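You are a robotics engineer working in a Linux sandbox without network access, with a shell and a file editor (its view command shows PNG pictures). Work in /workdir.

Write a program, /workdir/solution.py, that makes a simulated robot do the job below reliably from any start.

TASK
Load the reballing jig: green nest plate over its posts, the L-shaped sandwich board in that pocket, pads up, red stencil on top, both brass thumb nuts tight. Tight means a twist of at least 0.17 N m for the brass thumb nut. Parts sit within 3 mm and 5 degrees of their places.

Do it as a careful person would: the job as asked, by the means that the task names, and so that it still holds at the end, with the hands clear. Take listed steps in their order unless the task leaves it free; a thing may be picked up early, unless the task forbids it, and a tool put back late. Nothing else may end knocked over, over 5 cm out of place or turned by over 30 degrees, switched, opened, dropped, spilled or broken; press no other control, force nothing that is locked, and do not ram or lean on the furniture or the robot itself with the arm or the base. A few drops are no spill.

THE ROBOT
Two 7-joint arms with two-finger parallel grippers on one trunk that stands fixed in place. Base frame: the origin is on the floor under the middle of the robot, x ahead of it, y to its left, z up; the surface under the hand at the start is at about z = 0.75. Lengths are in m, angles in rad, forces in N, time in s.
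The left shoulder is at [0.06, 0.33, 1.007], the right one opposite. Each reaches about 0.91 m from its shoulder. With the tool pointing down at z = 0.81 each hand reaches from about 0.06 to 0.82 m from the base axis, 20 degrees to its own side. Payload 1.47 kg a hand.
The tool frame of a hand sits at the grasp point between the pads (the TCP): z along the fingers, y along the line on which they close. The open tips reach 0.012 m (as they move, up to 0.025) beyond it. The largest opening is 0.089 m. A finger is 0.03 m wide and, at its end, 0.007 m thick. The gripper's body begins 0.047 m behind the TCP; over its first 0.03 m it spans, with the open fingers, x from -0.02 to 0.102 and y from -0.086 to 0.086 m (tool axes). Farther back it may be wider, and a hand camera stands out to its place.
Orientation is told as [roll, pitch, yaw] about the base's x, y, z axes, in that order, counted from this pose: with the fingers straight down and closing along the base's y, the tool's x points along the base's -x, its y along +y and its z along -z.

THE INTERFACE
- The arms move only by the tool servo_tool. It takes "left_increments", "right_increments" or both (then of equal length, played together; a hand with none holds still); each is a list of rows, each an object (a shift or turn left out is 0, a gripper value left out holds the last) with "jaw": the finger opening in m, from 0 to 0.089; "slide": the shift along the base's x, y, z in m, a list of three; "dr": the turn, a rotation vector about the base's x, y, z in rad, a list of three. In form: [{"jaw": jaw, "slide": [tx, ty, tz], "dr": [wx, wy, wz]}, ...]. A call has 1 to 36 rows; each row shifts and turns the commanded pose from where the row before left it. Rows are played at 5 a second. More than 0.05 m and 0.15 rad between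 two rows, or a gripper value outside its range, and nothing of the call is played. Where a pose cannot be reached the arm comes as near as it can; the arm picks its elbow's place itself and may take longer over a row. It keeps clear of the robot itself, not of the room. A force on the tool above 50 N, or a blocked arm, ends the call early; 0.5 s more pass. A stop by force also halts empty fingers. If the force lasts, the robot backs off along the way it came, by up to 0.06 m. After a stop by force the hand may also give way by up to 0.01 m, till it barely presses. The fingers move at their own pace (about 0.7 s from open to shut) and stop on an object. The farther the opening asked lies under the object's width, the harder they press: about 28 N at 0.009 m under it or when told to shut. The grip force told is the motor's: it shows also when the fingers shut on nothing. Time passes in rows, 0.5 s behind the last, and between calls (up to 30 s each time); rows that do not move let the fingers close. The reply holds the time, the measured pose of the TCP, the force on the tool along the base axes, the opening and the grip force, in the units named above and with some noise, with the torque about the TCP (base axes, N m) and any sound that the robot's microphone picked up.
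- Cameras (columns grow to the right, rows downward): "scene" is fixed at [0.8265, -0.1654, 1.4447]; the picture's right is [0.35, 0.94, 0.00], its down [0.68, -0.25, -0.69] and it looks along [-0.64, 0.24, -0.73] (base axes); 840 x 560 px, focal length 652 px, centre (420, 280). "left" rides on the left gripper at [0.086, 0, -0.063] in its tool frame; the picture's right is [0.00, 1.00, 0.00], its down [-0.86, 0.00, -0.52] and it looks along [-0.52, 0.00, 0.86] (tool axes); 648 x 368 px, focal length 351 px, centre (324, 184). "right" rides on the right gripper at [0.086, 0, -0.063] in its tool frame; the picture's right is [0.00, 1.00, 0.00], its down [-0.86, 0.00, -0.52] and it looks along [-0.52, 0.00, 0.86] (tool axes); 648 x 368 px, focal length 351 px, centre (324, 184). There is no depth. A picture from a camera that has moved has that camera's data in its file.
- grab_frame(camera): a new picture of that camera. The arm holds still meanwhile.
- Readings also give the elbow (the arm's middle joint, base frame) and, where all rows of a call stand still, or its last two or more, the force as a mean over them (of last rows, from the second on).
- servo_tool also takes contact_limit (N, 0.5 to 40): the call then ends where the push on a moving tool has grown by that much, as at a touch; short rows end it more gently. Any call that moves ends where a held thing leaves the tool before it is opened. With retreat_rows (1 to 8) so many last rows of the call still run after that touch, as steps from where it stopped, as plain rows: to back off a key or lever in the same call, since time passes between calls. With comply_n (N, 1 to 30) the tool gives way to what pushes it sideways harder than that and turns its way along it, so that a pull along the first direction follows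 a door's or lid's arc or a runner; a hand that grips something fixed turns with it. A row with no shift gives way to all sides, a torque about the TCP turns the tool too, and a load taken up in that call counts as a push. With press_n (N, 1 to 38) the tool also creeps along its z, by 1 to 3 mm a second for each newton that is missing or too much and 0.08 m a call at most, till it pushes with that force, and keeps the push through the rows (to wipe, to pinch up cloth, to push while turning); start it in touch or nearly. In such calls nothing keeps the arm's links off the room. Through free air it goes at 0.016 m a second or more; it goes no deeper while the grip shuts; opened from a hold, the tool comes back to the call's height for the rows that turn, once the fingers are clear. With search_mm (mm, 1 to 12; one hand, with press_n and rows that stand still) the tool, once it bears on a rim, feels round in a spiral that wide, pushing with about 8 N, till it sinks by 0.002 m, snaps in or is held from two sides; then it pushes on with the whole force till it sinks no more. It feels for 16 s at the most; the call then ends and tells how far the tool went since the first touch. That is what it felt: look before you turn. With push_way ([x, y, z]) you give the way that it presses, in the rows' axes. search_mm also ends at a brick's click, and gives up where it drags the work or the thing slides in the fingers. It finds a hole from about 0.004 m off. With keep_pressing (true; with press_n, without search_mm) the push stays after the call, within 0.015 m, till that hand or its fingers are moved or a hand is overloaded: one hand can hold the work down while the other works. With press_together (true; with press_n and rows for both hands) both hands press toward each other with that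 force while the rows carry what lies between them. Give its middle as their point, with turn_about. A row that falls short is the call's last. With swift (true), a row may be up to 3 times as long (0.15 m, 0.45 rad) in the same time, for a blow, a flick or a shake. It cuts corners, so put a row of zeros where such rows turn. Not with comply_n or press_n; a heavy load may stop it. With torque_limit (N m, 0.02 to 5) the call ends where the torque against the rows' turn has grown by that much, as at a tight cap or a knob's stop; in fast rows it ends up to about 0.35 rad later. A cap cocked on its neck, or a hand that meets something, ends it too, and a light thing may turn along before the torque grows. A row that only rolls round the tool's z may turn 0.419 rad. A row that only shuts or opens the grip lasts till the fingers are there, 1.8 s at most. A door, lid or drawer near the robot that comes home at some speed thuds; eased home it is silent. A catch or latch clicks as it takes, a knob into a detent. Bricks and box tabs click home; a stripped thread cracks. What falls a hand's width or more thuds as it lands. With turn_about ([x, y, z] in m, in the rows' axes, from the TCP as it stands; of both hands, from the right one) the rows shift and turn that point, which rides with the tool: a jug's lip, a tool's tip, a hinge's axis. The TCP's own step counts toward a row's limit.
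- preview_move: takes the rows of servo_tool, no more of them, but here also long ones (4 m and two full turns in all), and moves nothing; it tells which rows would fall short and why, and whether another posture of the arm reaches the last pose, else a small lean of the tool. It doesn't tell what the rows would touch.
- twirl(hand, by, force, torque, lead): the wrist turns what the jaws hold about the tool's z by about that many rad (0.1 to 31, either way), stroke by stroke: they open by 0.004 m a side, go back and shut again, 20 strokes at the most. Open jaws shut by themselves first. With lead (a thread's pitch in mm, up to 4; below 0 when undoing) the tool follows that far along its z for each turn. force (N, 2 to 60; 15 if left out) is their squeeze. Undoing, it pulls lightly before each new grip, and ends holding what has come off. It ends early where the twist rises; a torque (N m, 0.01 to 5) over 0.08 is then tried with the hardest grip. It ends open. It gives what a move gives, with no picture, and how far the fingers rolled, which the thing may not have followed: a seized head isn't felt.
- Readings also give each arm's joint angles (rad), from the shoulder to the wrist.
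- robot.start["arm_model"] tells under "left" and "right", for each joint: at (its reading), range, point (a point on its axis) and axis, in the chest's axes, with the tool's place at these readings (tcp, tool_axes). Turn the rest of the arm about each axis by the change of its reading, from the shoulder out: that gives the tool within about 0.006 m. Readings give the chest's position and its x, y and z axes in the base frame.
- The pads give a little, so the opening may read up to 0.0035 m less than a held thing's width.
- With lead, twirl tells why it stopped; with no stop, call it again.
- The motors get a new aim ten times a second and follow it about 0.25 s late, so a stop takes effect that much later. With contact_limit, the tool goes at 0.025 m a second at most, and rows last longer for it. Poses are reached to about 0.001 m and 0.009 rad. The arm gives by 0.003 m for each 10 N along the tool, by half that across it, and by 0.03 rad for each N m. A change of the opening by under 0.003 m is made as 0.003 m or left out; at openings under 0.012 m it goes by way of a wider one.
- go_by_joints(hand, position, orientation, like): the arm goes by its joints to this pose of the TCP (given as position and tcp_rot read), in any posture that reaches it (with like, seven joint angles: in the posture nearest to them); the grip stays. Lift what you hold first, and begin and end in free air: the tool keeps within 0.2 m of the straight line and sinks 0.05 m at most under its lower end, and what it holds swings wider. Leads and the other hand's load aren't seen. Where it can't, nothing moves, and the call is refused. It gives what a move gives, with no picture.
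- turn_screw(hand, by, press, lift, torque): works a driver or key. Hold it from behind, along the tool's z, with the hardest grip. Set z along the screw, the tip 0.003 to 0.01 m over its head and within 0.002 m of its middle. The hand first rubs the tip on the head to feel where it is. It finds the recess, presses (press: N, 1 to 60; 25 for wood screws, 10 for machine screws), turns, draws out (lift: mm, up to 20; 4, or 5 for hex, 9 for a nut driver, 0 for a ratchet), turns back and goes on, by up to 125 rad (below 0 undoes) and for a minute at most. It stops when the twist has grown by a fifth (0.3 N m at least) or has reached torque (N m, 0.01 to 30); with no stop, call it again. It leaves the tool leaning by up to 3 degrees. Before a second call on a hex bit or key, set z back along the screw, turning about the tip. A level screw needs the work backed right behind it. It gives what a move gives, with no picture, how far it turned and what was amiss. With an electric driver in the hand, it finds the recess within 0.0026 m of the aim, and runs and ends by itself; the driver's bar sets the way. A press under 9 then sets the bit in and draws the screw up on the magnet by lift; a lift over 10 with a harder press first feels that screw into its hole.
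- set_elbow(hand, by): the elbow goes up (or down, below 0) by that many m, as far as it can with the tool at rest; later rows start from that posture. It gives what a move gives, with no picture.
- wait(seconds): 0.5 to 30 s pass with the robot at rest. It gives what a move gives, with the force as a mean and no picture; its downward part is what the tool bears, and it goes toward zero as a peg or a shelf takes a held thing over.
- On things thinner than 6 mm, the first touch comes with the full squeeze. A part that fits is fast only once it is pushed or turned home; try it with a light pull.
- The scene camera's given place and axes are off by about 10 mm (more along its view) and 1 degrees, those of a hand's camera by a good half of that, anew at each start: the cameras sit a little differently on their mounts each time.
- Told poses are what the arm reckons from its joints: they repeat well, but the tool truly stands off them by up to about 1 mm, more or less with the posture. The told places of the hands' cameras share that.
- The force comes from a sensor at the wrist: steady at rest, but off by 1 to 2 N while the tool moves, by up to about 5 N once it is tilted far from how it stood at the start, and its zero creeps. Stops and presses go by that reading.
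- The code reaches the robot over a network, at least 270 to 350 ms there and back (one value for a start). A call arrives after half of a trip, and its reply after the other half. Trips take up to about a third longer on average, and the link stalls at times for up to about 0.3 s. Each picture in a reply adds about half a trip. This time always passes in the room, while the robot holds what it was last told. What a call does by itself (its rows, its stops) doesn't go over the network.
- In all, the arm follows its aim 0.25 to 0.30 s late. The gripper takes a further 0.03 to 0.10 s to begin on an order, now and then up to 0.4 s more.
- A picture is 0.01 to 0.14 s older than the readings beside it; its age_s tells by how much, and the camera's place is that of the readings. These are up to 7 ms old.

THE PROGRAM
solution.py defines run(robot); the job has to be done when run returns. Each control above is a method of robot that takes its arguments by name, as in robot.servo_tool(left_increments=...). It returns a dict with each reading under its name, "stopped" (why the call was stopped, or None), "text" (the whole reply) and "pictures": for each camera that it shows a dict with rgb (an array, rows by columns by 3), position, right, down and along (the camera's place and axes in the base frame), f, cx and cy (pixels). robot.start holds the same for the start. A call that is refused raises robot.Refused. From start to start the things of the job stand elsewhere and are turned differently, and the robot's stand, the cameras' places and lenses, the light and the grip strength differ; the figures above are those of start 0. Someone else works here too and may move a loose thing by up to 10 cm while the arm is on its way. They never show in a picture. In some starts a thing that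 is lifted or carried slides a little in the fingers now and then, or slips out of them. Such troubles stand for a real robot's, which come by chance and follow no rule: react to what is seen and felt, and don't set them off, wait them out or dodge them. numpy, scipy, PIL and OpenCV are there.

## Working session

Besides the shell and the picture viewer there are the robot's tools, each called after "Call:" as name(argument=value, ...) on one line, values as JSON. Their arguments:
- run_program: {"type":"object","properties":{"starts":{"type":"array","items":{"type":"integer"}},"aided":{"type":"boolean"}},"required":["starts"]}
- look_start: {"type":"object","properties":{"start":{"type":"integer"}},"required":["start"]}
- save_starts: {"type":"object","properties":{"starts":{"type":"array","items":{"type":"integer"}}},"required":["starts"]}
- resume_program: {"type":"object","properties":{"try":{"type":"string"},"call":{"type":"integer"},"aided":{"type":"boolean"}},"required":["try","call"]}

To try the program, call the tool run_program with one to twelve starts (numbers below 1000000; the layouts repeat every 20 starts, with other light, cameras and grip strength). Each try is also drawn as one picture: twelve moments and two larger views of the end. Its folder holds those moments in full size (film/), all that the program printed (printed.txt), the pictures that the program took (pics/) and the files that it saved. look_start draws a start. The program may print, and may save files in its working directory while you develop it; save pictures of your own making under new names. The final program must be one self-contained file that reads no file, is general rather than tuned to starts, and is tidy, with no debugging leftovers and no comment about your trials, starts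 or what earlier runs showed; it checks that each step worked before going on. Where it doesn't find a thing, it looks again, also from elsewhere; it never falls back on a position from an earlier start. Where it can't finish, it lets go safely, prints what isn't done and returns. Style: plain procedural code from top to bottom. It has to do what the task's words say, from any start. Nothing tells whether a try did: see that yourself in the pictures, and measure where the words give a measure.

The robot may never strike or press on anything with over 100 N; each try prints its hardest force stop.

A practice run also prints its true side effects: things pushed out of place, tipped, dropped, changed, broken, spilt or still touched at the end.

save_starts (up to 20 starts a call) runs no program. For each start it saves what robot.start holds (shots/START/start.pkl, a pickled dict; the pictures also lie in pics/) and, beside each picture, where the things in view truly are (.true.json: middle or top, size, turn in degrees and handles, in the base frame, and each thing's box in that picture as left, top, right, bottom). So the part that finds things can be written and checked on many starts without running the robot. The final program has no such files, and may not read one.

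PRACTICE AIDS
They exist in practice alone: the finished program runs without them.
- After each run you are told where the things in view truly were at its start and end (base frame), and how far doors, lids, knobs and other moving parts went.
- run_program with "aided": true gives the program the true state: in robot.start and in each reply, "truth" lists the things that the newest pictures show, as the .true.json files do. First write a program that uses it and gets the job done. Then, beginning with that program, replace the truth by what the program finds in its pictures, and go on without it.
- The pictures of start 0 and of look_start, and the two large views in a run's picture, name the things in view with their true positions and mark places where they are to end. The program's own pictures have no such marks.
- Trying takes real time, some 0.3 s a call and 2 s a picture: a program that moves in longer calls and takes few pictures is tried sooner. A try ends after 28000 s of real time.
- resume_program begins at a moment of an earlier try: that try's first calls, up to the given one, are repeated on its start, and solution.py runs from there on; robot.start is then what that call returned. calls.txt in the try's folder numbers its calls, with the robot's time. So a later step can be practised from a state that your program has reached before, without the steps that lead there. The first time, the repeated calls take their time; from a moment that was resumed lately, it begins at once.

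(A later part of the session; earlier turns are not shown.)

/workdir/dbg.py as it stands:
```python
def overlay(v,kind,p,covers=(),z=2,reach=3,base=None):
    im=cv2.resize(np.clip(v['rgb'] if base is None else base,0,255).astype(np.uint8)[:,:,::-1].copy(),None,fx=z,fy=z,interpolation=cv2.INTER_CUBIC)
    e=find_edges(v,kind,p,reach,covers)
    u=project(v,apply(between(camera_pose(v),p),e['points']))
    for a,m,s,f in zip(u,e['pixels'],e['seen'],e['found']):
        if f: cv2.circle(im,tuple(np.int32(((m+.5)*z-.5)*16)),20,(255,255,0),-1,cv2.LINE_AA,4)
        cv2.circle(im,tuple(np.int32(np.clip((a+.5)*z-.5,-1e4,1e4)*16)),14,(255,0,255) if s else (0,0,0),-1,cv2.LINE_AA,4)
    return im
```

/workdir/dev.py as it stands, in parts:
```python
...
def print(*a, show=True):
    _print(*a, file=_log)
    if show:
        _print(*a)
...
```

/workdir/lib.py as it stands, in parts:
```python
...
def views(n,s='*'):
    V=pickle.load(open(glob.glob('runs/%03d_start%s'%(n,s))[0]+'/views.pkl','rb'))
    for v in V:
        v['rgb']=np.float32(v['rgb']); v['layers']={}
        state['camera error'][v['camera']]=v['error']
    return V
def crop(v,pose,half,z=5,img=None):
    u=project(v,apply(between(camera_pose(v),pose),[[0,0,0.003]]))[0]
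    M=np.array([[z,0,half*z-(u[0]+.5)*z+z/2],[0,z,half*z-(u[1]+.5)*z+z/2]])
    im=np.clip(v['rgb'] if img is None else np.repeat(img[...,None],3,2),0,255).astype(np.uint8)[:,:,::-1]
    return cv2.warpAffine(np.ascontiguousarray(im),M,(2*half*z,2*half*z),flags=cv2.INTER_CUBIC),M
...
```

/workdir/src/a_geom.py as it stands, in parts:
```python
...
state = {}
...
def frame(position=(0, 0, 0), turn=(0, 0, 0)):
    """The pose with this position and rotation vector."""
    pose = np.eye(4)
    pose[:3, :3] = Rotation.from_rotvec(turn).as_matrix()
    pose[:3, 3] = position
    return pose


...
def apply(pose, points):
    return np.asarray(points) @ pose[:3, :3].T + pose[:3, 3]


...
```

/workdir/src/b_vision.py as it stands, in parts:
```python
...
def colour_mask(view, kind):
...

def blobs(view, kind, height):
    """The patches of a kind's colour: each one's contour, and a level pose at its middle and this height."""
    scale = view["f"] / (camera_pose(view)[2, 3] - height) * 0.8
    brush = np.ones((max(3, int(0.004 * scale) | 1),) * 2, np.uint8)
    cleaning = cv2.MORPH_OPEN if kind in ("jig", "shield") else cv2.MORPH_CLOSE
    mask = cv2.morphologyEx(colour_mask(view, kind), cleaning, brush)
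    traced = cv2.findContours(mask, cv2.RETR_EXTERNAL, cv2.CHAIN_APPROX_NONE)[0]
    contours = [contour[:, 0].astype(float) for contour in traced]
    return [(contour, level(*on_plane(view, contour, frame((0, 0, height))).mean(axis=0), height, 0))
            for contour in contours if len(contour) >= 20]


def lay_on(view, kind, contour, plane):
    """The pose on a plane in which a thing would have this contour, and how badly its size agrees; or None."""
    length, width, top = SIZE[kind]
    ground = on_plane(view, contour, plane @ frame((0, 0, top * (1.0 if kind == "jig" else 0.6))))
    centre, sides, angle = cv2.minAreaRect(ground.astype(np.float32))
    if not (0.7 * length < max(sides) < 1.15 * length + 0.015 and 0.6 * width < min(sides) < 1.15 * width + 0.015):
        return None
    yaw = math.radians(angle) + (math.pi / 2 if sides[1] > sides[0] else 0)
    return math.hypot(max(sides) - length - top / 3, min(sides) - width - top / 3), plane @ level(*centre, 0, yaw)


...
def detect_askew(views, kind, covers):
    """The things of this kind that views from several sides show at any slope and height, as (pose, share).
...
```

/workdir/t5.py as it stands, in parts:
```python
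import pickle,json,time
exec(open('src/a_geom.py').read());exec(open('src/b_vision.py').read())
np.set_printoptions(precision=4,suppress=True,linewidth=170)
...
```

Call:
run_program(starts=[1205,1201,1202,1204,1207,1209,1213,1219], aided=true)

```text
start 1205: the program ran to its end; ended at 753 s after 346 calls; force stops 0; side effects: none; picture: runs/040_start1205/film.png
truly, at the start (base frame, m): green nest plate middle [0.618, 0.205, 0.755], turned 124.0 degrees; sandwich board middle [0.587, -0.018, 0.752], turned -135.0 degrees; red stencil middle [0.666, -0.13, 0.754], turned -5.0 degrees; brass thumb nut middle [0.641, -0.224, 0.757], turned 81.0 degrees; brass thumb nut middle [0.58, 0.11, 0.757], turned -68.0 degrees; drinking glass middle [0.812, 0.305, 0.793], turned 90.0 degrees; reballing jig middle [0.715, 0.02, 0.774], turned -90.0 degrees
truly, at the end (base frame, m): green nest plate middle [0.673, 0.003, 0.773], turned -90.0 degrees; sandwich board middle [0.673, 0.002, 0.776], turned -90.0 degrees; red stencil middle [0.666, -0.13, 0.754], turned -5.0 degrees; brass thumb nut middle [0.641, -0.224, 0.757], turned 81.0 degrees; brass thumb nut middle [0.58, 0.11, 0.757], turned -68.0 degrees
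truly, parts that move: top right small parts cabinet drawer slides from 0 (shut) to 125 (open) mm: 0 at the start, 0 to 0 on the way, 0 at the end; second right small parts cabinet drawer slides from 0 (shut) to 125 (open) mm: 0 at the start, 0 to 0 on the way, 0 at the end; third right small parts cabinet drawer slides from 0 (shut) to 125 (open) mm: 0 at the start, 0 to 0 on the way, 0 at the end
The left camera fits its views to 0.26 px.
The right camera fits its views to 0.44 px.
The nest has slipped out of the fingers.
The nest is in its place.
HARNESS flipped True
HARNESS mode nest
The left arm falls short; it starts anew from an easy posture.
The board is in its place.
Stopped: harness ends
Not done: the stencil isn't in its place, the nut 1 isn't in its place, the nut 2 isn't in its place

start 1201: the program ran to its end; ended at 731 s after 341 calls; force stops 0; side effects: none; picture: runs/040_start1201/film.png
truly, at the start (base frame, m): green nest plate middle [0.377, 0.17, 0.755], turned 15.0 degrees; sandwich board middle [0.482, 0.176, 0.752], turned 120.0 degrees; red stencil middle [0.471, -0.241, 0.754], turned -10.0 degrees; brass thumb nut middle [0.406, -0.098, 0.757], turned -179.0 degrees; brass thumb nut middle [0.322, 0.01, 0.757], turned -49.0 degrees; board brush middle [0.59, -0.178, 0.753], turned 121.0 degrees; reballing jig middle [0.465, 0.02, 0.774], turned -90.0 degrees; press weight middle [0.665, -0.24, 0.776], turned 66.0 degrees; steel parts dish middle [0.665, -0.065, 0.758], turned 90.0 degrees; polishing cloth middle [0.614, 0.056, 0.75], its own corners [[0.699, 0.016, 0.751], [0.653, 0.136, 0.75], [0.532, 0.096, 0.751], [0.578, -0.024, 0.75]], 100% lying open; old phone screen middle [0.61, -0.385, 0.751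], turned 90.0 degrees; drinking glass middle [0.562, 0.305, 0.793], turned 90.0 degrees; blunt opening shim middle [0.787, -0.23, 0.754], turned 90.0 degrees
truly, at the end (base frame, m): green nest plate middle [0.465, 0.02, 0.773], turned -90.0 degrees; sandwich board middle [0.466, 0.02, 0.776], turned -90.0 degrees; red stencil middle [0.471, -0.241, 0.754], turned -10.0 degrees; brass thumb nut middle [0.406, -0.098, 0.757], turned -179.0 degrees; brass thumb nut middle [0.322, 0.01, 0.757], turned -49.0 degrees; drinking glass middle [0.562, 0.305, 0.793], turned 90.0 degrees
truly, parts that move: third right small parts cabinet drawer slides from 0 (shut) to 125 (open) mm: 0 at the start, 0 to 0 on the way, 0 at the end
The left camera fits its views to 0.22 px.
The right camera fits its views to 0.28 px.
The nest is in its place.
HARNESS flipped True
HARNESS mode nest
The right arm falls short; it starts anew from an easy posture.
The right arm can't unwind from here.
The right arm can't unwind from here.
The right arm can't unwind from here.
The board doesn't sit right.
The board doesn't sit right.
The board is in its place.
Stopped: harness ends
Not done: the stencil isn't in its place, the nut 1 isn't in its place, the nut 2 isn't in its place

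start 1202: the program ran to its end; ended at 791 s after 378 calls; force stops 0; side effects: none; picture: runs/040_start1202/film.png
truly, at the start (base frame, m): green nest plate middle [0.476, 0.181, 0.755], turned -111.0 degrees; sandwich board middle [0.37, 0.189, 0.752], turned 103.0 degrees; red stencil middle [0.502, -0.194, 0.754], turned 90.0 degrees; brass thumb nut middle [0.339, -0.103, 0.757], turned -175.0 degrees; brass thumb nut middle [0.44, -0.092, 0.757], turned 5.0 degrees; drinking glass middle [0.562, 0.305, 0.793], turned 90.0 degrees; reballing jig middle [0.465, 0.02, 0.774], turned -90.0 degrees; board brush middle [0.59, -0.178, 0.753], turned 121.0 degrees; polishing cloth middle [0.614, 0.056, 0.75], its own corners [[0.699, 0.016, 0.751], [0.653, 0.136, 0.75], [0.532, 0.096, 0.751], [0.578, -0.024, 0.75]], 100% lying open; press weight middle [0.665, -0.24, 0.776], turned 66.0 degrees; battery charger plug middle [0.63, 0.39, 0.806], turned 0.0 degrees; old phone screen middle [0.61, -0.385, 0.751], turned 90.0 degrees; steel parts dish middle [0.665, -0.065, 0.758], turned 90.0 degrees; battery charger cord middle [0.705, 0.293, 0.759]; spare battery middle [0.745, 0.225, 0.752], turned 86.0 degrees; spare battery middle [0.75, 0.145, 0.752], turned 93.0 degrees
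truly, at the end (base frame, m): green nest plate middle [0.465, 0.02, 0.773], turned -90.0 degrees; sandwich board middle [0.465, 0.02, 0.776], turned -90.0 degrees; red stencil middle [0.502, -0.194, 0.754], turned 90.0 degrees; brass thumb nut middle [0.339, -0.103, 0.757], turned -175.0 degrees; brass thumb nut middle [0.44, -0.092, 0.757], turned 5.0 degrees; old phone screen middle [0.61, -0.385, 0.751], turned 90.0 degrees; logic board middle [0.61, -0.515, 0.751], turned 92.0 degrees
truly, parts that move: charger switch slides from 0 (shut) to 10 (open) mm: 0 at the start, 0 to 0 on the way, 0 at the end
The left camera fits its views to 0.80 px.
The right camera fits its views to 0.20 px.
The nest has slipped out of the fingers.
The nest is in its place.
HARNESS flipped True
HARNESS mode nest
The board has slipped out of the fingers.
The board is in its place.
Stopped: harness ends
Not done: the stencil isn't in its place, the nut 1 isn't in its place, the nut 2 isn't in its place

start 1204: the program ran to its end; ended at 424 s after 205 calls; force stops 0; side effects: none; picture: runs/040_start1204/film.png
truly, at the start (base frame, m): green nest plate middle [0.457, 0.094, 0.755], turned 30.0 degrees; sandwich board middle [0.506, -0.346, 0.752], turned -140.0 degrees; red stencil middle [0.414, -0.196, 0.754], turned -11.0 degrees; brass thumb nut middle [0.358, -0.078, 0.757], turned 27.0 degrees; brass thumb nut middle [0.408, -0.366, 0.757], turned -59.0 degrees; reballing jig middle [0.465, -0.08, 0.774], turned -90.0 degrees; polishing cloth middle [0.614, -0.044, 0.75], its own corners [[0.699, -0.084, 0.751], [0.653, 0.036, 0.75], [0.532, -0.004, 0.751], [0.578, -0.124, 0.75]], 100% lying open; drinking glass middle [0.562, 0.205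, 0.793], turned 90.0 degrees; board brush middle [0.59, -0.278, 0.753], turned 121.0 degrees; steel parts dish middle [0.665, -0.165, 0.758], turned 90.0 degrees; battery charger plug middle [0.63, 0.29, 0.806], turned 0.0 degrees; press weight middle [0.665, -0.34, 0.776], turned 66.0 degrees; spare battery middle [0.75, 0.045, 0.752], turned 93.0 degrees; battery charger cord middle [0.705, 0.193, 0.759]
truly, at the end (base frame, m): green nest plate middle [0.465, -0.08, 0.773], turned -90.0 degrees; sandwich board middle [0.465, -0.08, 0.776], turned -90.0 degrees; red stencil middle [0.414, -0.196, 0.754], turned -11.0 degrees; brass thumb nut middle [0.358, -0.078, 0.757], turned 27.0 degrees; brass thumb nut middle [0.408, -0.366, 0.757], turned -59.0 degrees; battery charger plug middle [0.63, 0.29, 0.806], turned 0.0 degrees; drinking glass middle [0.562, 0.205, 0.793], turned 90.0 degrees; board brush middle [0.59, -0.278, 0.753], turned 121.0 degrees
The left camera fits its views to 0.21 px.
The right camera fits its views to 0.44 px.
The nest is in its place.
HARNESS flipped True
HARNESS mode stencil
The left arm falls short; it starts anew from an easy posture.
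The left arm can't unwind from here.
The left arm can't unwind from here.
The left arm can't unwind from here.
The board is in its place.
Stopped: harness ends
Not done: the stencil isn't in its place, the nut 1 isn't in its place, the nut 2 isn't in its place

start 1207: the program ran to its end; ended at 581 s after 249 calls; force stops 0; side effects: none; picture: runs/040_start1207/film.png
truly, at the start (base frame, m): green nest plate middle [0.408, 0.198, 0.755], turned -148.0 degrees; sandwich board middle [0.355, 0.042, 0.752], turned 143.0 degrees; red stencil middle [0.449, -0.235, 0.754], turned 92.0 degrees; brass thumb nut middle [0.514, -0.194, 0.757], turned -122.0 degrees; brass thumb nut middle [0.401, -0.098, 0.757], turned -64.0 degrees; reballing jig middle [0.515, 0.02, 0.774], turned -90.0 degrees; drinking glass middle [0.612, 0.305, 0.793], turned 90.0 degrees; polishing cloth middle [0.664, 0.057, 0.75], its own corners [[0.749, 0.016, 0.751], [0.703, 0.136, 0.75], [0.582, 0.096, 0.751], [0.628, -0.024, 0.75]], 100% lying open; board brush middle [0.64, -0.178, 0.753], turned 121.0 degrees; old phone screen middle [0.66, -0.385, 0.751], turned 90.0 degrees; press weight middle [0.715, -0.24, 0.776], turned 66.0 degrees; battery charger plug middle [0.68, 0.39, 0.806], turned 0.0 degrees; steel parts dish middle [0.715, -0.065, 0.758], turned 90.0 degrees; battery charger cord middle [0.755, 0.293, 0.759]
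truly, at the end (base frame, m): green nest plate middle [0.515, 0.02, 0.773], turned -90.0 degrees; sandwich board middle [0.451, -0.272, 0.76], turned -36.0 degrees; red stencil middle [0.449, -0.235, 0.754], turned 92.0 degrees; brass thumb nut middle [0.514, -0.194, 0.757], turned -122.0 degrees; brass thumb nut middle [0.401, -0.098, 0.757], turned -64.0 degrees; top right small parts cabinet drawer middle [0.515, 0.595, 0.848], slid to 0.0 (shut 0.0, open 0.125); second right small parts cabinet drawer middle [0.515, 0.595, 0.775], slid to 0.0 (shut 0.0, open 0.125); drinking glass middle [0.612, 0.305, 0.793], turned 90.0 degrees; battery charger plug middle [0.68, 0.39, 0.806], turned 0.0 degrees
truly, parts that move: top right small parts cabinet drawer slides from 0 (shut) to 125 (open) mm: 0 at the start, 0 to 0 on the way, 0 at the end; second right small parts cabinet drawer slides from 0 (shut) to 125 (open) mm: 0 at the start, 0 to 0 on the way, 0 at the end; third right small parts cabinet drawer slides from 0 (shut) to 125 (open) mm: 0 at the start, 0 to 0 on the way, 0 at the end; bottom right small parts cabinet drawer slides from 0 (shut) to 125 (open) mm: 0 at the start, 0 to 0 on the way, 0 at the end; charger switch slides from 0 (shut) to 10 (open) mm: 0 at the start, 0 to 0 on the way, 0 at the end
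The left camera fits its views to 0.36 px.
The right camera fits its views to 0.19 px.
The nest is in its place.
HARNESS flipped False
The board has slipped out of the fingers.
HARNESS flipped True
HARNESS mode stencil
The left arm falls short; it starts anew from an easy posture.
Stopped: I can't find the board
Not done: the board isn't in its place, the stencil isn't in its place, the nut 1 isn't in its place, the nut 2 isn't in its place

start 1209: the program ran to its end; ended at 511 s after 229 calls; force stops 0; side effects: none; picture: runs/040_start1209/film.png
truly, at the start (base frame, m): green nest plate middle [0.348, 0.18, 0.755], turned 83.0 degrees; sandwich board middle [0.263, 0.089, 0.752], turned -102.0 degrees; red stencil middle [0.396, -0.213, 0.754], turned -31.0 degrees; brass thumb nut middle [0.32, 0.038, 0.757], turned -180.0 degrees; brass thumb nut middle [0.27, -0.086, 0.757], turned 35.0 degrees; drinking glass middle [0.512, 0.305, 0.793], turned 90.0 degrees; reballing jig middle [0.415, 0.02, 0.774], turned -90.0 degrees; polishing cloth middle [0.564, 0.056, 0.75], its own corners [[0.649, 0.016, 0.751], [0.603, 0.136, 0.75], [0.482, 0.096, 0.751], [0.528, -0.024, 0.75]], 100% lying open; battery charger plug middle [0.58, 0.39, 0.806], turned 0.0 degrees; battery charger cord middle [0.655, 0.293, 0.759]; board brush middle [0.54, -0.178, 0.753], turned 121.0 degrees; spare battery middle [0.7, 0.145, 0.752], turned 93.0 degrees; spare battery middle [0.695, 0.225, 0.752], turned 86.0 degrees; steel parts dish middle [0.615, -0.065, 0.758], turned 90.0 degrees; press weight middle [0.615, -0.24, 0.776], turned 66.0 degrees
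truly, at the end (base frame, m): green nest plate middle [0.415, 0.02, 0.773], turned -90.0 degrees; sandwich board middle [0.408, -0.188, 0.76], turned 38.0 degrees; red stencil middle [0.396, -0.213, 0.754], turned -31.0 degrees; brass thumb nut middle [0.32, 0.038, 0.757], turned -180.0 degrees; brass thumb nut middle [0.27, -0.086, 0.757], turned 35.0 degrees; drinking glass middle [0.512, 0.305, 0.793], turned 90.0 degrees; battery charger plug middle [0.58, 0.39, 0.806], turned 0.0 degrees; old phone screen middle [0.56, -0.385, 0.751], turned 90.0 degrees
truly, parts that move: third right small parts cabinet drawer slides from 0 (shut) to 125 (open) mm: 0 at the start, 0 to 0 on the way, 0 at the end; charger switch slides from 0 (shut) to 10 (open) mm: 0 at the start, 0 to 0 on the way, 0 at the end; bottom right small parts cabinet drawer slides from 0 (shut) to 125 (open) mm: 0 at the start, 0 to 0 on the way, 0 at the end; right mat lid turns from 0 (shut) to 150 (open) degrees: -0 at the start, -0 to -0 on the way, -0 at the end
The left camera fits its views to 0.40 px.
The right camera fits its views to 0.30 px.
The nest has slipped out of the fingers.
The nest is in its place.
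HARNESS flipped True
HARNESS mode stencil
Stopped: I can't find the board
Not done: the board isn't in its place, the stencil isn't in its place, the nut 1 isn't in its place, the nut 2 isn't in its place

start 1213: the program ran to its end; ended at 363 s after 165 calls; force stops 0; side effects: none; picture: runs/040_start1213/film.png
truly, at the start (base frame, m): green nest plate middle [0.397, 0.24, 0.755], turned 162.0 degrees; sandwich board middle [0.389, 0.131, 0.752], turned -76.0 degrees; red stencil middle [0.419, -0.151, 0.754], turned 6.0 degrees; brass thumb nut middle [0.291, -0.071, 0.757], turned 155.0 degrees; brass thumb nut middle [0.317, -0.002, 0.757], turned 36.0 degrees; board brush middle [0.59, -0.128, 0.753], turned 121.0 degrees; reballing jig middle [0.465, 0.07, 0.774], turned -90.0 degrees; drinking glass middle [0.562, 0.355, 0.793], turned 90.0 degrees; press weight middle [0.665, -0.19, 0.776], turned 66.0 degrees; steel parts dish middle [0.665, -0.015, 0.758], turned 90.0 degrees; old phone screen middle [0.61, -0.335, 0.751], turned 90.0 degrees; polishing cloth middle [0.614, 0.106, 0.75], its own corners [[0.699, 0.066, 0.751], [0.653, 0.186, 0.75], [0.532, 0.146, 0.751], [0.578, 0.026, 0.75]], 100% lying open; battery charger plug middle [0.63, 0.44, 0.806], turned 0.0 degrees; battery charger cord middle [0.705, 0.343, 0.759]; blunt opening shim middle [0.787, -0.18, 0.754], turned 90.0 degrees; yellow spudger middle [0.76, -0.303, 0.757], turned 90.0 degrees
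truly, at the end (base frame, m): green nest plate middle [0.465, 0.07, 0.773], turned -90.0 degrees; sandwich board middle [0.437, -0.114, 0.758], turned 5.0 degrees; red stencil middle [0.419, -0.151, 0.754], turned 6.0 degrees; brass thumb nut middle [0.291, -0.071, 0.757], turned 155.0 degrees; brass thumb nut middle [0.317, -0.002, 0.757], turned 36.0 degrees; drinking glass middle [0.562, 0.355, 0.793], turned 90.0 degrees; battery charger plug middle [0.63, 0.44, 0.806], turned 0.0 degrees; old phone screen middle [0.61, -0.335, 0.751], turned 90.0 degrees
truly, parts that move: third right small parts cabinet drawer slides from 0 (shut) to 125 (open) mm: 0 at the start, 0 to 0 on the way, 0 at the end; bottom right small parts cabinet drawer slides from 0 (shut) to 125 (open) mm: 0 at the start, 0 to 0 on the way, 0 at the end; right mat lid turns from 0 (shut) to 150 (open) degrees: -0 at the start, -0 to -0 on the way, -0 at the end
The left camera fits its views to 0.36 px.
The right camera fits its views to 0.32 px.
The nest is in its place.
HARNESS flipped True
HARNESS mode stencil
Stopped: I can't find the board
Not done: the board isn't in its place, the stencil isn't in its place, the nut 1 isn't in its place, the nut 2 isn't in its place

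start 1219: the program ran to its end; ended at 565 s after 262 calls; force stops 0; side effects: none; picture: runs/040_start1219/film.png
truly, at the start (base frame, m): green nest plate middle [0.691, 0.187, 0.755], turned -103.0 degrees; sandwich board middle [0.609, 0.197, 0.752], turned 149.0 degrees; red stencil middle [0.653, -0.225, 0.754], turned 174.0 degrees; brass thumb nut middle [0.612, 0.065, 0.757], turned -150.0 degrees; brass thumb nut middle [0.578, -0.059, 0.757], turned 77.0 degrees
truly, at the end (base frame, m): green nest plate middle [0.675, 0.004, 0.773], turned -90.0 degrees; sandwich board middle [0.665, 0.002, 0.779], turned -148.0 degrees; red stencil middle [0.653, -0.225, 0.754], turned 174.0 degrees; brass thumb nut middle [0.612, 0.065, 0.757], turned -150.0 degrees; brass thumb nut middle [0.578, -0.059, 0.757], turned 77.0 degrees
truly, parts that move: third right small parts cabinet drawer slides from 0 (shut) to 125 (open) mm: 0 at the start, 0 to 0 on the way, 0 at the end; bottom right small parts cabinet drawer slides from 0 (shut) to 125 (open) mm: 0 at the start, 0 to 0 on the way, 0 at the end; third third small parts cabinet drawer slides from 0 (shut) to 125 (open) mm: 0 at the start, 0 to 0 on the way, 0 at the end
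The left camera fits its views to 0.24 px.
The right camera fits its views to 0.47 px.
The nest has slipped out of the fingers.
The nest has slipped out of the fingers.
The nest has slipped out of the fingers.
The nest is in its place.
HARNESS flipped True
HARNESS mode nest
Stopped: I can't find the board
Not done: the board isn't in its place, the stencil isn't in its place, the nut 1 isn't in its place, the nut 2 isn't in its place
```

```bash
cd /workdir && for s in 1219 1207 1209 1213; do echo == $s; grep -v '^   \.' runs/040_start$s/debug.txt | cut -c1-200 | sed -n '/HARNESS mode/,$p' | head -24; done; grep -n -B6 -A8 "falls short" runs/040_start1201/debug.txt | cut -c1-250 | head -60
```

```text
== 1219
HARNESS mode nest
examined: nothing
[418] #31 examined shield left [658.5   6.3 771. ] [36.22 31.11 30.11] share 0.46 | [-12.3   0.8  21. ] [36.22 31.11 30.11]
      TRUE [0.665, 0.002, 0.779] yaw -148.0 tilt 180 [0.776, 0.781]
      tilt 47 middle [659.9   5.4 772.6]
[418] #32 examined shield left [670.8   5.5 750. ] [0. 0. 0.] share 0.00 | [0. 0. 0.] [0. 0. 0.]
      TRUE [0.665, 0.002, 0.779] yaw -148.0 tilt 180 [0.776, 0.781]
      tilt 0 middle [670.8   5.5 752.3]
examined: nothing
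[436] #33 examined shield left [662.    1.8 763. ] [-11.43  -4.54 -87.51] share 0.27 | [-8.8 -3.8 13. ] [-11.43  -4.54 -87.51]
      TRUE [0.665, 0.002, 0.779] yaw -148.0 tilt 180 [0.776, 0.781]
      tilt 11 middle [662.2   2.2 765.3]
[436] #34 examined shield left [698.8   5.6 772.8] [50.54 42.58 79.63] share 0.38 | [27.9  0.1 22.8] [50.54 42.58 79.63]
      TRUE [0.665, 0.002, 0.779] yaw -148.0 tilt 180 [0.776, 0.781]
      tilt 60 middle [700.7   5.4 774. ]
[436] #35 examined shield left [670.8   5.5 750. ] [0. 0. 0.] share 0.00 | [0. 0. 0.] [0. 0. 0.]
      TRUE [0.665, 0.002, 0.779] yaw -148.0 tilt 180 [0.776, 0.781]
      tilt 0 middle [670.8   5.5 752.3]
[444] survey ['board'] ['board'] []
Stopped: I can't find the board
Not done: the board isn't in its place, the stencil isn't in its place, the nut 1 isn't in its place, the nut 2 isn't in its place
camera left [ 4.8 -5.4 -1.1] [-0.21 -0.37  0.15] [-0.0011  0.0009  0.0011]
camera right [ 1.7  4.8 -0.1] [-0.19 -0.47  0.71] [-0.001  -0.0002  0.0001]
== 1207
HARNESS mode stencil
The left arm falls short; it starts anew from an easy posture.
examined: nothing
[319] #19 examined shield right [ 456.1 -262.8  750. ] [0. 0. 0.] share 0.00 | [0. 0. 0.] [0. 0. 0.]
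      TRUE [0.451, -0.272, 0.76] yaw -36.0 tilt 180 [0.758, 0.763]
      tilt 0 middle [ 456.1 -262.8  752.3]
examined: nothing
[333] #20 examined shield right [ 632.4 -326.6  773.1] [-27.49 -58.76 -92.13] share 0.45 | [176.3 -63.9  23.1] [-27.49 -58.76 -92.13]
      TRUE [0.451, -0.272, 0.76] yaw -36.0 tilt 180 [0.758, 0.763]
      tilt 57 middle [ 631.9 -324.8  774.3]
[333] #21 examined shield right [ 622.5 -135.4  739.8] [ -47.01  -25.97 -149.09] share 0.54 | [166.5 127.4 -10.2] [ -47.01  -25.97 -149.09]
      TRUE [0.451, -0.272, 0.76] yaw -36.0 tilt 180 [0.758, 0.763]
      tilt 39 middle [ 623.6 -134.4  741.6]
[333] #22 examined shield right [ 633.3 -376.7  742.8] [ 65.95  31.17 146.4 ] share 0.43 | [ 177.3 -114.    -7.2] [ 65.95  31.17 146.4 ]
      TRUE [0.451, -0.272, 0.76] yaw -36.0 tilt 180 [0.758, 0.763]
      tilt 52 middle [ 635.1 -376.2  744.2]
[333] #23 examined shield right [ 645.1 -335.3  754.3] [  6.91  27.04 -51.03] share 0.45 | [189.1 -72.6   4.3] [  6.91  27.04 -51.03]
      TRUE [0.451, -0.272, 0.76] yaw -36.0 tilt 180 [0.758, 0.763]
      tilt 27 middle [ 645.9 -336.   756.4]
[333] #24 examined shield right [ 450.2 -263.8  758.4] [ 4.12 -3.82  3.79] share 0.19 | [-5.8 -1.   8.4] [ 4.12 -3.82  3.79]
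      TRUE [0.451, -0.272, 0.76] yaw -36.0 tilt 180 [0.758, 0.763]
      tilt 6 middle [ 450.1 -264.   760.7]
[339] survey ['board'] ['board'] []
examined: nothing
== 1209
HARNESS mode stencil
examined: nothing
[367] #25 examined shield right [ 526.2 -137.5  736.4] [ -49.27  -34.47 -150.34] share 0.39 | [114.1  50.4 -13.6] [ -49.27  -34.47 -150.34]
      TRUE [0.408, -0.188, 0.76] yaw 38.0 tilt 180 [0.758, 0.763]
      tilt 43 middle [ 527.3 -136.4  738.1]
[367] #26 examined shield right [ 517.  -138.3  747. ] [-11.04  50.08   0.65] share 0.38 | [104.9  49.7  -3. ] [-11.04  50.08   0.65]
      TRUE [0.408, -0.188, 0.76] yaw 38.0 tilt 180 [0.758, 0.763]
      tilt 51 middle [ 518.8 -137.9  748.5]
[367] #27 examined shield right [ 528.8 -179.5  765.6] [ 41.93  47.4  123.34] share 0.47 | [116.7   8.4  15.6] [ 41.93  47.4  123.34]
      TRUE [0.408, -0.188, 0.76] yaw 38.0 tilt 180 [0.758, 0.763]
      tilt 51 middle [ 530.4 -178.8  767. ]
[367] #28 examined shield right [ 406.7 -177.9  756.8] [  5.93 -12.3  -25.94] share 0.11 | [-5.4 10.   6.8] [  5.93 -12.3  -25.94]
      TRUE [0.408, -0.188, 0.76] yaw 38.0 tilt 180 [0.758, 0.763]
      tilt 14 middle [ 406.1 -178.   759. ]
examined: nothing
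[382] #29 examined shield right [ 546.9 -399.   726.8] [-19.92  38.3  -35.11] share 0.51 | [ 134.8 -211.1  -23.2] [-19.92  38.3  -35.11]
      TRUE [0.408, -0.188, 0.76] yaw 38.0 tilt 180 [0.758, 0.763]
      tilt 42 middle [ 548.4 -398.8  728.5]
[382] #30 examined shield right [ 557.2 -343.9  749.4] [ 17.83 -16.45 -74.38] share 0.51 | [ 145.1 -156.    -0.6] [ 17.83 -16.45 -74.38]
      TRUE [0.408, -0.188, 0.76] yaw 38.0 tilt 180 [0.758, 0.763]
      tilt 23 middle [ 556.4 -344.1  751.5]
[382] #31 examined shield right [ 500.5 -137.8  769.8] [-26.87  44.1   15.54] share 0.35 | [88.4 50.1 19.8] [-26.87  44.1   15.54]
      TRUE [0.408, -0.188, 0.76] yaw 38.0 tilt 180 [0.758, 0.763]
      tilt 51 middle [ 501.9 -136.6  771.2]
== 1213
HARNESS mode stencil
examined: nothing
[229] #12 examined shield right [ 443.5 -120.   777.1] [  -2.94  108.06 -139.64] share 0.29 | [ 4.9  1.3 27.1] [  -2.94  108.06 -139.64]
      TRUE [0.437, -0.114, 0.758] yaw 5.0 tilt 158 [0.75, 0.766]
      tilt 75 middle [ 443.6 -122.3  777.7]
[229] #13 examined shield right [559.4 -93.9 762.2] [ 8.52 42.23 97.3 ] share 0.40 | [120.9  27.4  12.2] [ 8.52 42.23 97.3 ]
      TRUE [0.437, -0.114, 0.758] yaw 5.0 tilt 158 [0.75, 0.766]
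      tilt 38 middle [560.5 -93.1 764. ]
[229] #14 examined shield right [ 437.3 -115.7  755.2] [-17.49  -0.34   4.43] share 0.51 | [-1.3  5.7  5.2] [-17.49  -0.34   4.43]
      TRUE [0.437, -0.114, 0.758] yaw 5.0 tilt 158 [0.75, 0.766]
      tilt 17 middle [ 437.2 -115.   757.4]
examined: nothing
[244] #15 examined shield right [ 603.  -289.5  753.4] [-11.28 -25.03  62.18] share 0.45 | [ 164.4 -168.2    3.4] [-11.28 -25.03  62.18]
      TRUE [0.437, -0.114, 0.758] yaw 5.0 tilt 158 [0.75, 0.766]
      tilt 26 middle [ 602.  -289.7  755.5]
[244] #16 examined shield right [ 607.7 -296.6  750. ] [-23.47  13.08 -16.27] share 0.52 | [ 169.1 -175.3   -0. ] [-23.47  13.08 -16.27]
      TRUE [0.437, -0.114, 0.758] yaw 5.0 tilt 158 [0.75, 0.766]
      tilt 27 middle [ 608.3 -295.8  752. ]
[244] #17 examined shield right [561.6 -89.2 760.8] [ 35.1   57.16 107.77] share 0.39 | [123.   32.1  10.8] [ 35.1   57.16 107.77]
      TRUE [0.437, -0.114, 0.758] yaw 5.0 tilt 158 [0.75, 0.766]
      tilt 56 middle [563.3 -88.3 762.1]
[244] #18 examined shield right [ 437.6 -115.4  755.9] [-22.98  -1.86   4.19] share 0.58 | [-0.9  5.9  5.9] [-22.98  -1.86   4.19]
      TRUE [0.437, -0.114, 0.758] yaw 5.0 tilt 158 [0.75, 0.766]
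      tilt 23 middle [ 437.5 -114.5  758. ]
111-HARNESS flipped True
112-HARNESS mode nest
113-   . 252.3 mount>travel>park>move l [ 329.1  419.6 1078.9] rot [ 0.    0.   -2.82] F [-0.2  0.2  0.7] w 0.0460 g 0 q [-1.1, -0.8, 0.5, 2.3, 0.3, 1.6, -0.4] r [441.  -21.  874.8] rot [ 1.46  1.57 -0.11] F [2.8 1.9 2. ] w 0.0180 g 21 q [2.0, -1.7, 
114-   . 254.3 load_jig>mount>travel>park l [ 330.2  420.  1079.7] rot [ 0.   -0.   -2.82] F [ 0.  -0.2  0.6] w 0.0460 g 0 q [-0.3, -0.7, -0.0, 2.3, -0.0, 1.5, 0.0] r [441.  -20.9 874.8] rot [ 1.46  1.57 -0.12] F [2.8 2.  2. ] w 0.0180 g 20 q [2.0, -
115-   . 257.9 mount>travel>pass_over>move r [451.    4.1 847.9] rot [-0.    0.33 -2.8 ] F [-0.3  0.7  0.2] w 0.0180 g 21 q [3.1, -1.2, -1.6, 1.8, 1.6, -1.4, -1.7] 
116-   . 259.1 mount>travel>pass_over>move r [451.    3.  847.1] rot [-0.01  0.32 -2.81] F [-0.2  0.5  0.2] w 0.0180 g 21 q [3.1, -1.2, -1.6, 1.8, 1.6, -1.4, -1.7] 
117:The right arm falls short; it starts anew from an easy posture.
118-   . 260.9 mount>travel>park>rise r [452.3   2.  900.8] rot [-0.01  0.32 -2.81] F [-0.4  0.5  0.1] w 0.0180 g 21 q [3.1, -1.1, -1.6, 1.7, 1.7, -1.4, -1.8] 
119-   . 264.8 mount>travel>park>move r [ 329.6 -420.5 1079.6] rot [0.   0.   2.82] F [0.2 0.4 0.1] w 0.0180 g 21 q [1.4, -0.7, -1.0, 1.9, 2.5, -1.6, -2.3] 
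120-The right arm can't unwind from here.
121-   . 268.0 mount>travel>park>move r [ 379.6 -159.3  969.3] rot [ 0.    0.   -2.65] F [-0.1  0.3  0.1] w 0.0180 g 21 q [2.5, -0.7, -1.5, 1.9, 2.5, -1.3, -2.4] 
122-The right arm can't unwind from here.
123-   . 271.1 mount>travel>park>move r [ 501.4 -282.2 1099.1] rot [-0.    0.01 -3.  ] F [0.1 0.3 0.3] w 0.0180 g 21 q [3.1, -0.5, -2.8, 1.0, 3.0, -1.7, -3.1] 
124-The right arm can't unwind from here.
125-   . 274.2 mount>travel>park>move r [ 329.4 -420.8 1079.5] rot [ 0.   -0.    2.82] F [0.  0.4 0.2] w 0.0180 g 21 q [1.1, -0.4, -1.0, 1.9, 2.8, -1.5, -2.6] 
```

```bash
cd /workdir && cat > t31.py <<'EOF'
exec(open('lib.py').read())
import re
rows=[]
for s,c in ((1219,(0.665,0.002,0.779)),(1207,(0.451,-0.272,0.76)),(1209,(0.408,-0.188,0.76)),(1213,(0.437,-0.114,0.758))):
    V=views(40,s)
    txt=open('runs/040_start%d/debug.txt'%s).read()
    t0=float(re.findall(r'\. (\d+\.\d)',txt[txt.index('HARNESS mode'):])[0])
    W=[v for v in V if v['time']>t0][:3]
    ims=[]
    for v in W:
        im,M=crop(v,frame(c),100,2)
        ims.append(im)
    m=crop(W[1],frame(c),100,2,img=colour_mask(W[1],'shield')*255.)[0]
    rows.append(np.hstack(ims+[m]))
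cv2.imwrite('v/a.png',np.vstack(rows))
EOF
python t31.py
```

```text
(no output)
```

View /workdir/v/a.png

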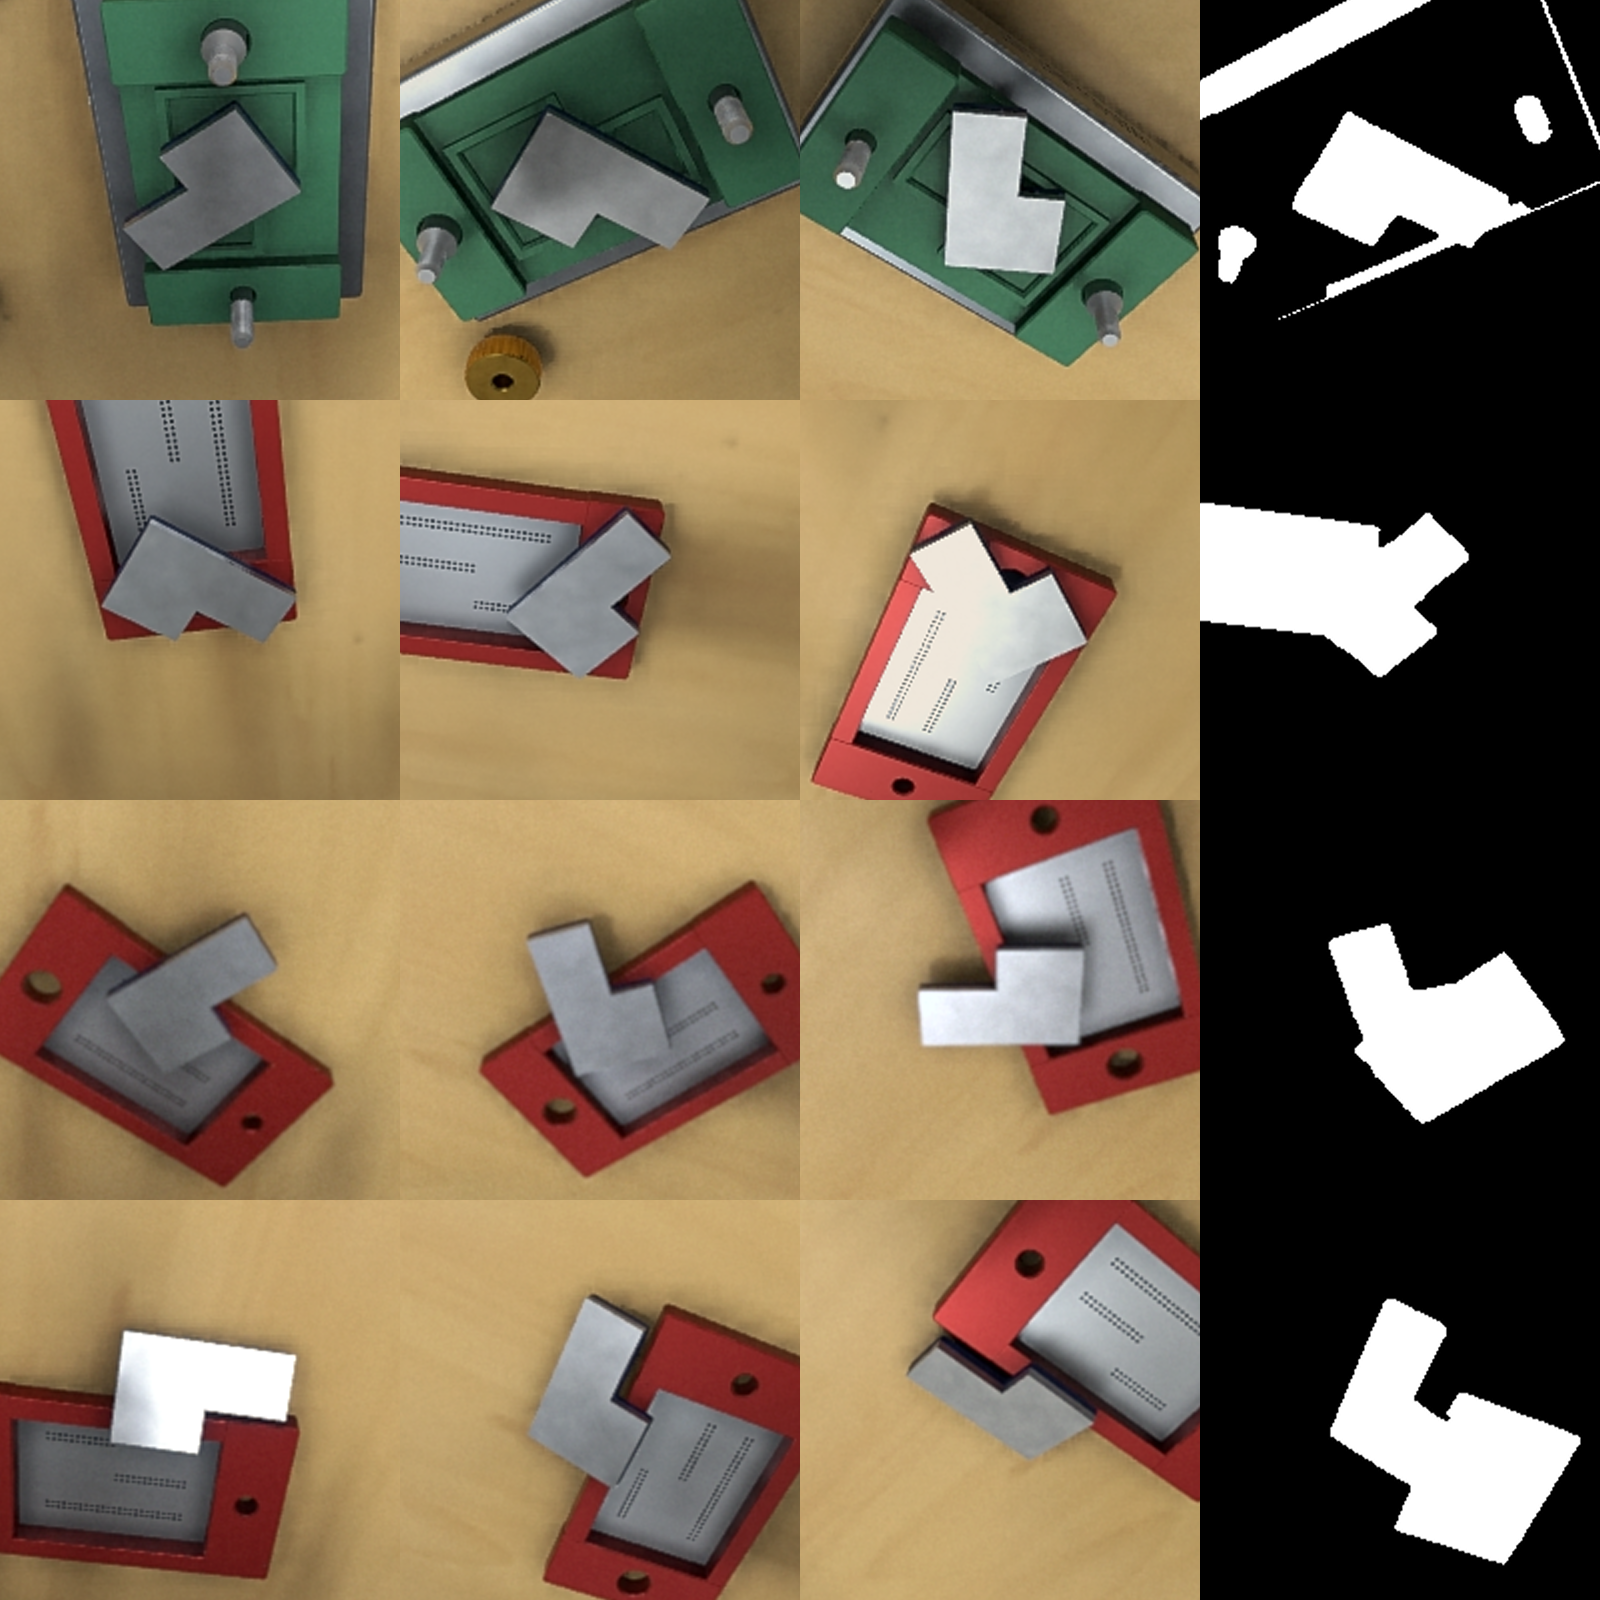

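```bash
cd /workdir && for d in runs/039* runs/040*; do echo == $d; python - $d <<'EOF'
import sys,re
L=open(sys.argv[1]+'/debug.txt').read().split('\n')
last={}
for l in L:
    if l.startswith('   .'):
        t=l.split()[1]; who=l.split()[2]
        for h,q in re.findall(r' ([lr]) \[.*?q (\[.*?\])',l):
            q=eval(q); s=q[5]>0
            if last.get(h,True)!=s: print(t,who,h,q)
            last[h]=s
print(last)
EOF
done
```

```text
== runs/039_start1200
{'l': True, 'r': True}
== runs/039_start1203
187.0 turn_over>travel>pass_over>move r [2.1, -1.7, -1.9, 2.2, -2.9, -0.4, 1.1]
212.9 load_jig>mount>set_down>travel>park r [-0.3, -0.7, -0.0, 2.3, -0.0, 1.5, 0.0]
{'l': True, 'r': True}
== runs/039_start1205
{'l': True, 'r': True}
== runs/039_start1212
231.3 turn_over>travel>pass_over>move r [-0.1, 0.9, 0.3, 1.9, -1.6, -1.3, 0.3]
256.8 load_jig>mount>set_down>travel>park r [-0.3, -0.7, -0.0, 2.3, -0.0, 1.5, 0.0]
{'l': True, 'r': True}
== runs/040_start1201
257.9 mount>travel>pass_over>move r [3.1, -1.2, -1.6, 1.8, 1.6, -1.4, -1.7]
295.1 load_jig>mount>examine>travel>park r [-0.3, -0.7, -0.0, 2.3, -0.0, 1.5, 0.0]
{'l': True, 'r': True}
== runs/040_start1202
513.5 turn_over>travel>pass_over>move l [-1.0, 1.6, 1.2, 2.2, -2.7, -0.3, 0.9]
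540.7 mount>mount>examine>travel>park l [-0.3, -0.7, -0.0, 2.3, -0.0, 1.5, 0.0]
{'l': True, 'r': True}
== runs/040_start1204
208.7 mount>travel>pass_over>move l [3.1, -1.0, -1.7, 2.2, 1.3, -1.0, -1.8]
244.5 load_jig>mount>examine>travel>park l [-0.3, -0.7, -0.0, 2.3, -0.0, 1.5, 0.0]
{'l': True, 'r': True}
== runs/040_start1205
{'l': True, 'r': True}
== runs/040_start1207
{'l': True, 'r': True}
== runs/040_start1209
{'l': True, 'r': True}
== runs/040_start1213
{'l': True, 'r': True}
== runs/040_start1219
{'l': True, 'r': True}
```

```bash
cd /workdir && cat > t32.py <<'EOF'
exec(open('lib.py').read())
import re,time
src=open('src/b_vision.py').read()
blob_src=src[src.index('def blobs('):src.index('def lay_on(')]
cases=[(40,1219,(0.665,0.002,0.779)),(40,1207,(0.451,-0.272,0.76)),(40,1209,(0.408,-0.188,0.76)),(40,1213,(0.437,-0.114,0.758)),(40,1205,None),(40,1201,None),(40,1202,None),(40,1204,None),(39,1200,None),(39,1203,None)]
state['upturned']=False
for n,s,c in cases:
    V=views(n,s)
    txt=open('runs/%03d_start%d/debug.txt'%(n,s)).read()
    rest=txt[txt.index('HARNESS mode'):]
    t0=float(re.findall(r'\. (\d+\.\d)',rest)[0])
    c=eval(re.findall(r'TRUE (\[.*?\])',rest)[0])
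    W=[v for v in V if v['time']>t0][:6]
    for size in ('0.004','0.010','0.014'):
        exec(blob_src.replace('0.004',size))
        out=[]
        for U in (W[:3],W[3:]):
            if len(U)<3: continue
            F=detect_askew(U,'shield',[])
            true=max([sh for p,sh in F if math.dist(apply(p,[0,0,0.0023]),c)<0.005],default=0)
            false=max([sh for p,sh in F if math.dist(apply(p,[0,0,0.0023]),c)>=0.005],default=0)
            out.append('true %.2f false %.2f'%(true,false))
        print(s,size,out)
EOF
python t32.py
```

```text
1219 0.004 ['true 0.00 false 0.46', 'true 0.00 false 0.39']
1219 0.010 ['true 1.00 false 0.00', 'true 1.00 false 0.00']
1219 0.014 ['true 1.00 false 0.00', 'true 1.00 false 0.00']
1207 0.004 ['true 0.00 false 0.00', 'true 0.00 false 0.54']
1207 0.010 ['true 0.00 false 0.00', 'true 0.00 false 0.49']
1207 0.014 ['true 0.00 false 0.28', 'true 0.00 false 0.42']
1209 0.004 ['true 0.00 false 0.47', 'true 0.00 false 0.51']
1209 0.010 ['true 0.00 false 0.39', 'true 0.00 false 0.65']
1209 0.014 ['true 0.00 false 0.00', 'true 0.00 false 0.64']
1213 0.004 ['true 0.00 false 0.40', 'true 0.00 false 0.52']
1213 0.010 ['true 0.00 false 0.28', 'true 0.00 false 0.52']
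1213 0.014 ['true 0.00 false 0.45', 'true 0.00 false 0.51']
1205 0.004 ['true 0.93 false 0.61', 'true 0.00 false 0.67']
1205 0.010 ['true 0.94 false 0.61', 'true 0.00 false 0.67']
1205 0.014 ['true 0.94 false 0.60', 'true 0.00 false 0.67']
1201 0.004 ['true 0.00 false 0.19', 'true 0.87 false 0.51']
1201 0.010 ['true 0.00 false 0.23', 'true 0.87 false 0.52']
1201 0.014 ['true 0.00 false 0.00', 'true 0.00 false 0.21']
1202 0.004 ['true 0.99 false 0.37', 'true 0.38 false 0.66']
1202 0.010 ['true 0.99 false 0.00', 'true 0.00 false 0.43']
1202 0.014 ['true 0.99 false 0.00', 'true 0.00 false 0.43']Traceback (most recent call last):
  File "/workdir/t32.py", line 12, in <module>
    c=eval(re.findall(r'TRUE (\[.*?\])',rest)[0])
           ~~~~~~~~~~~~~~~~~~~~~~~~~~~~~~~~~~^^^
IndexError: list index out of range
```

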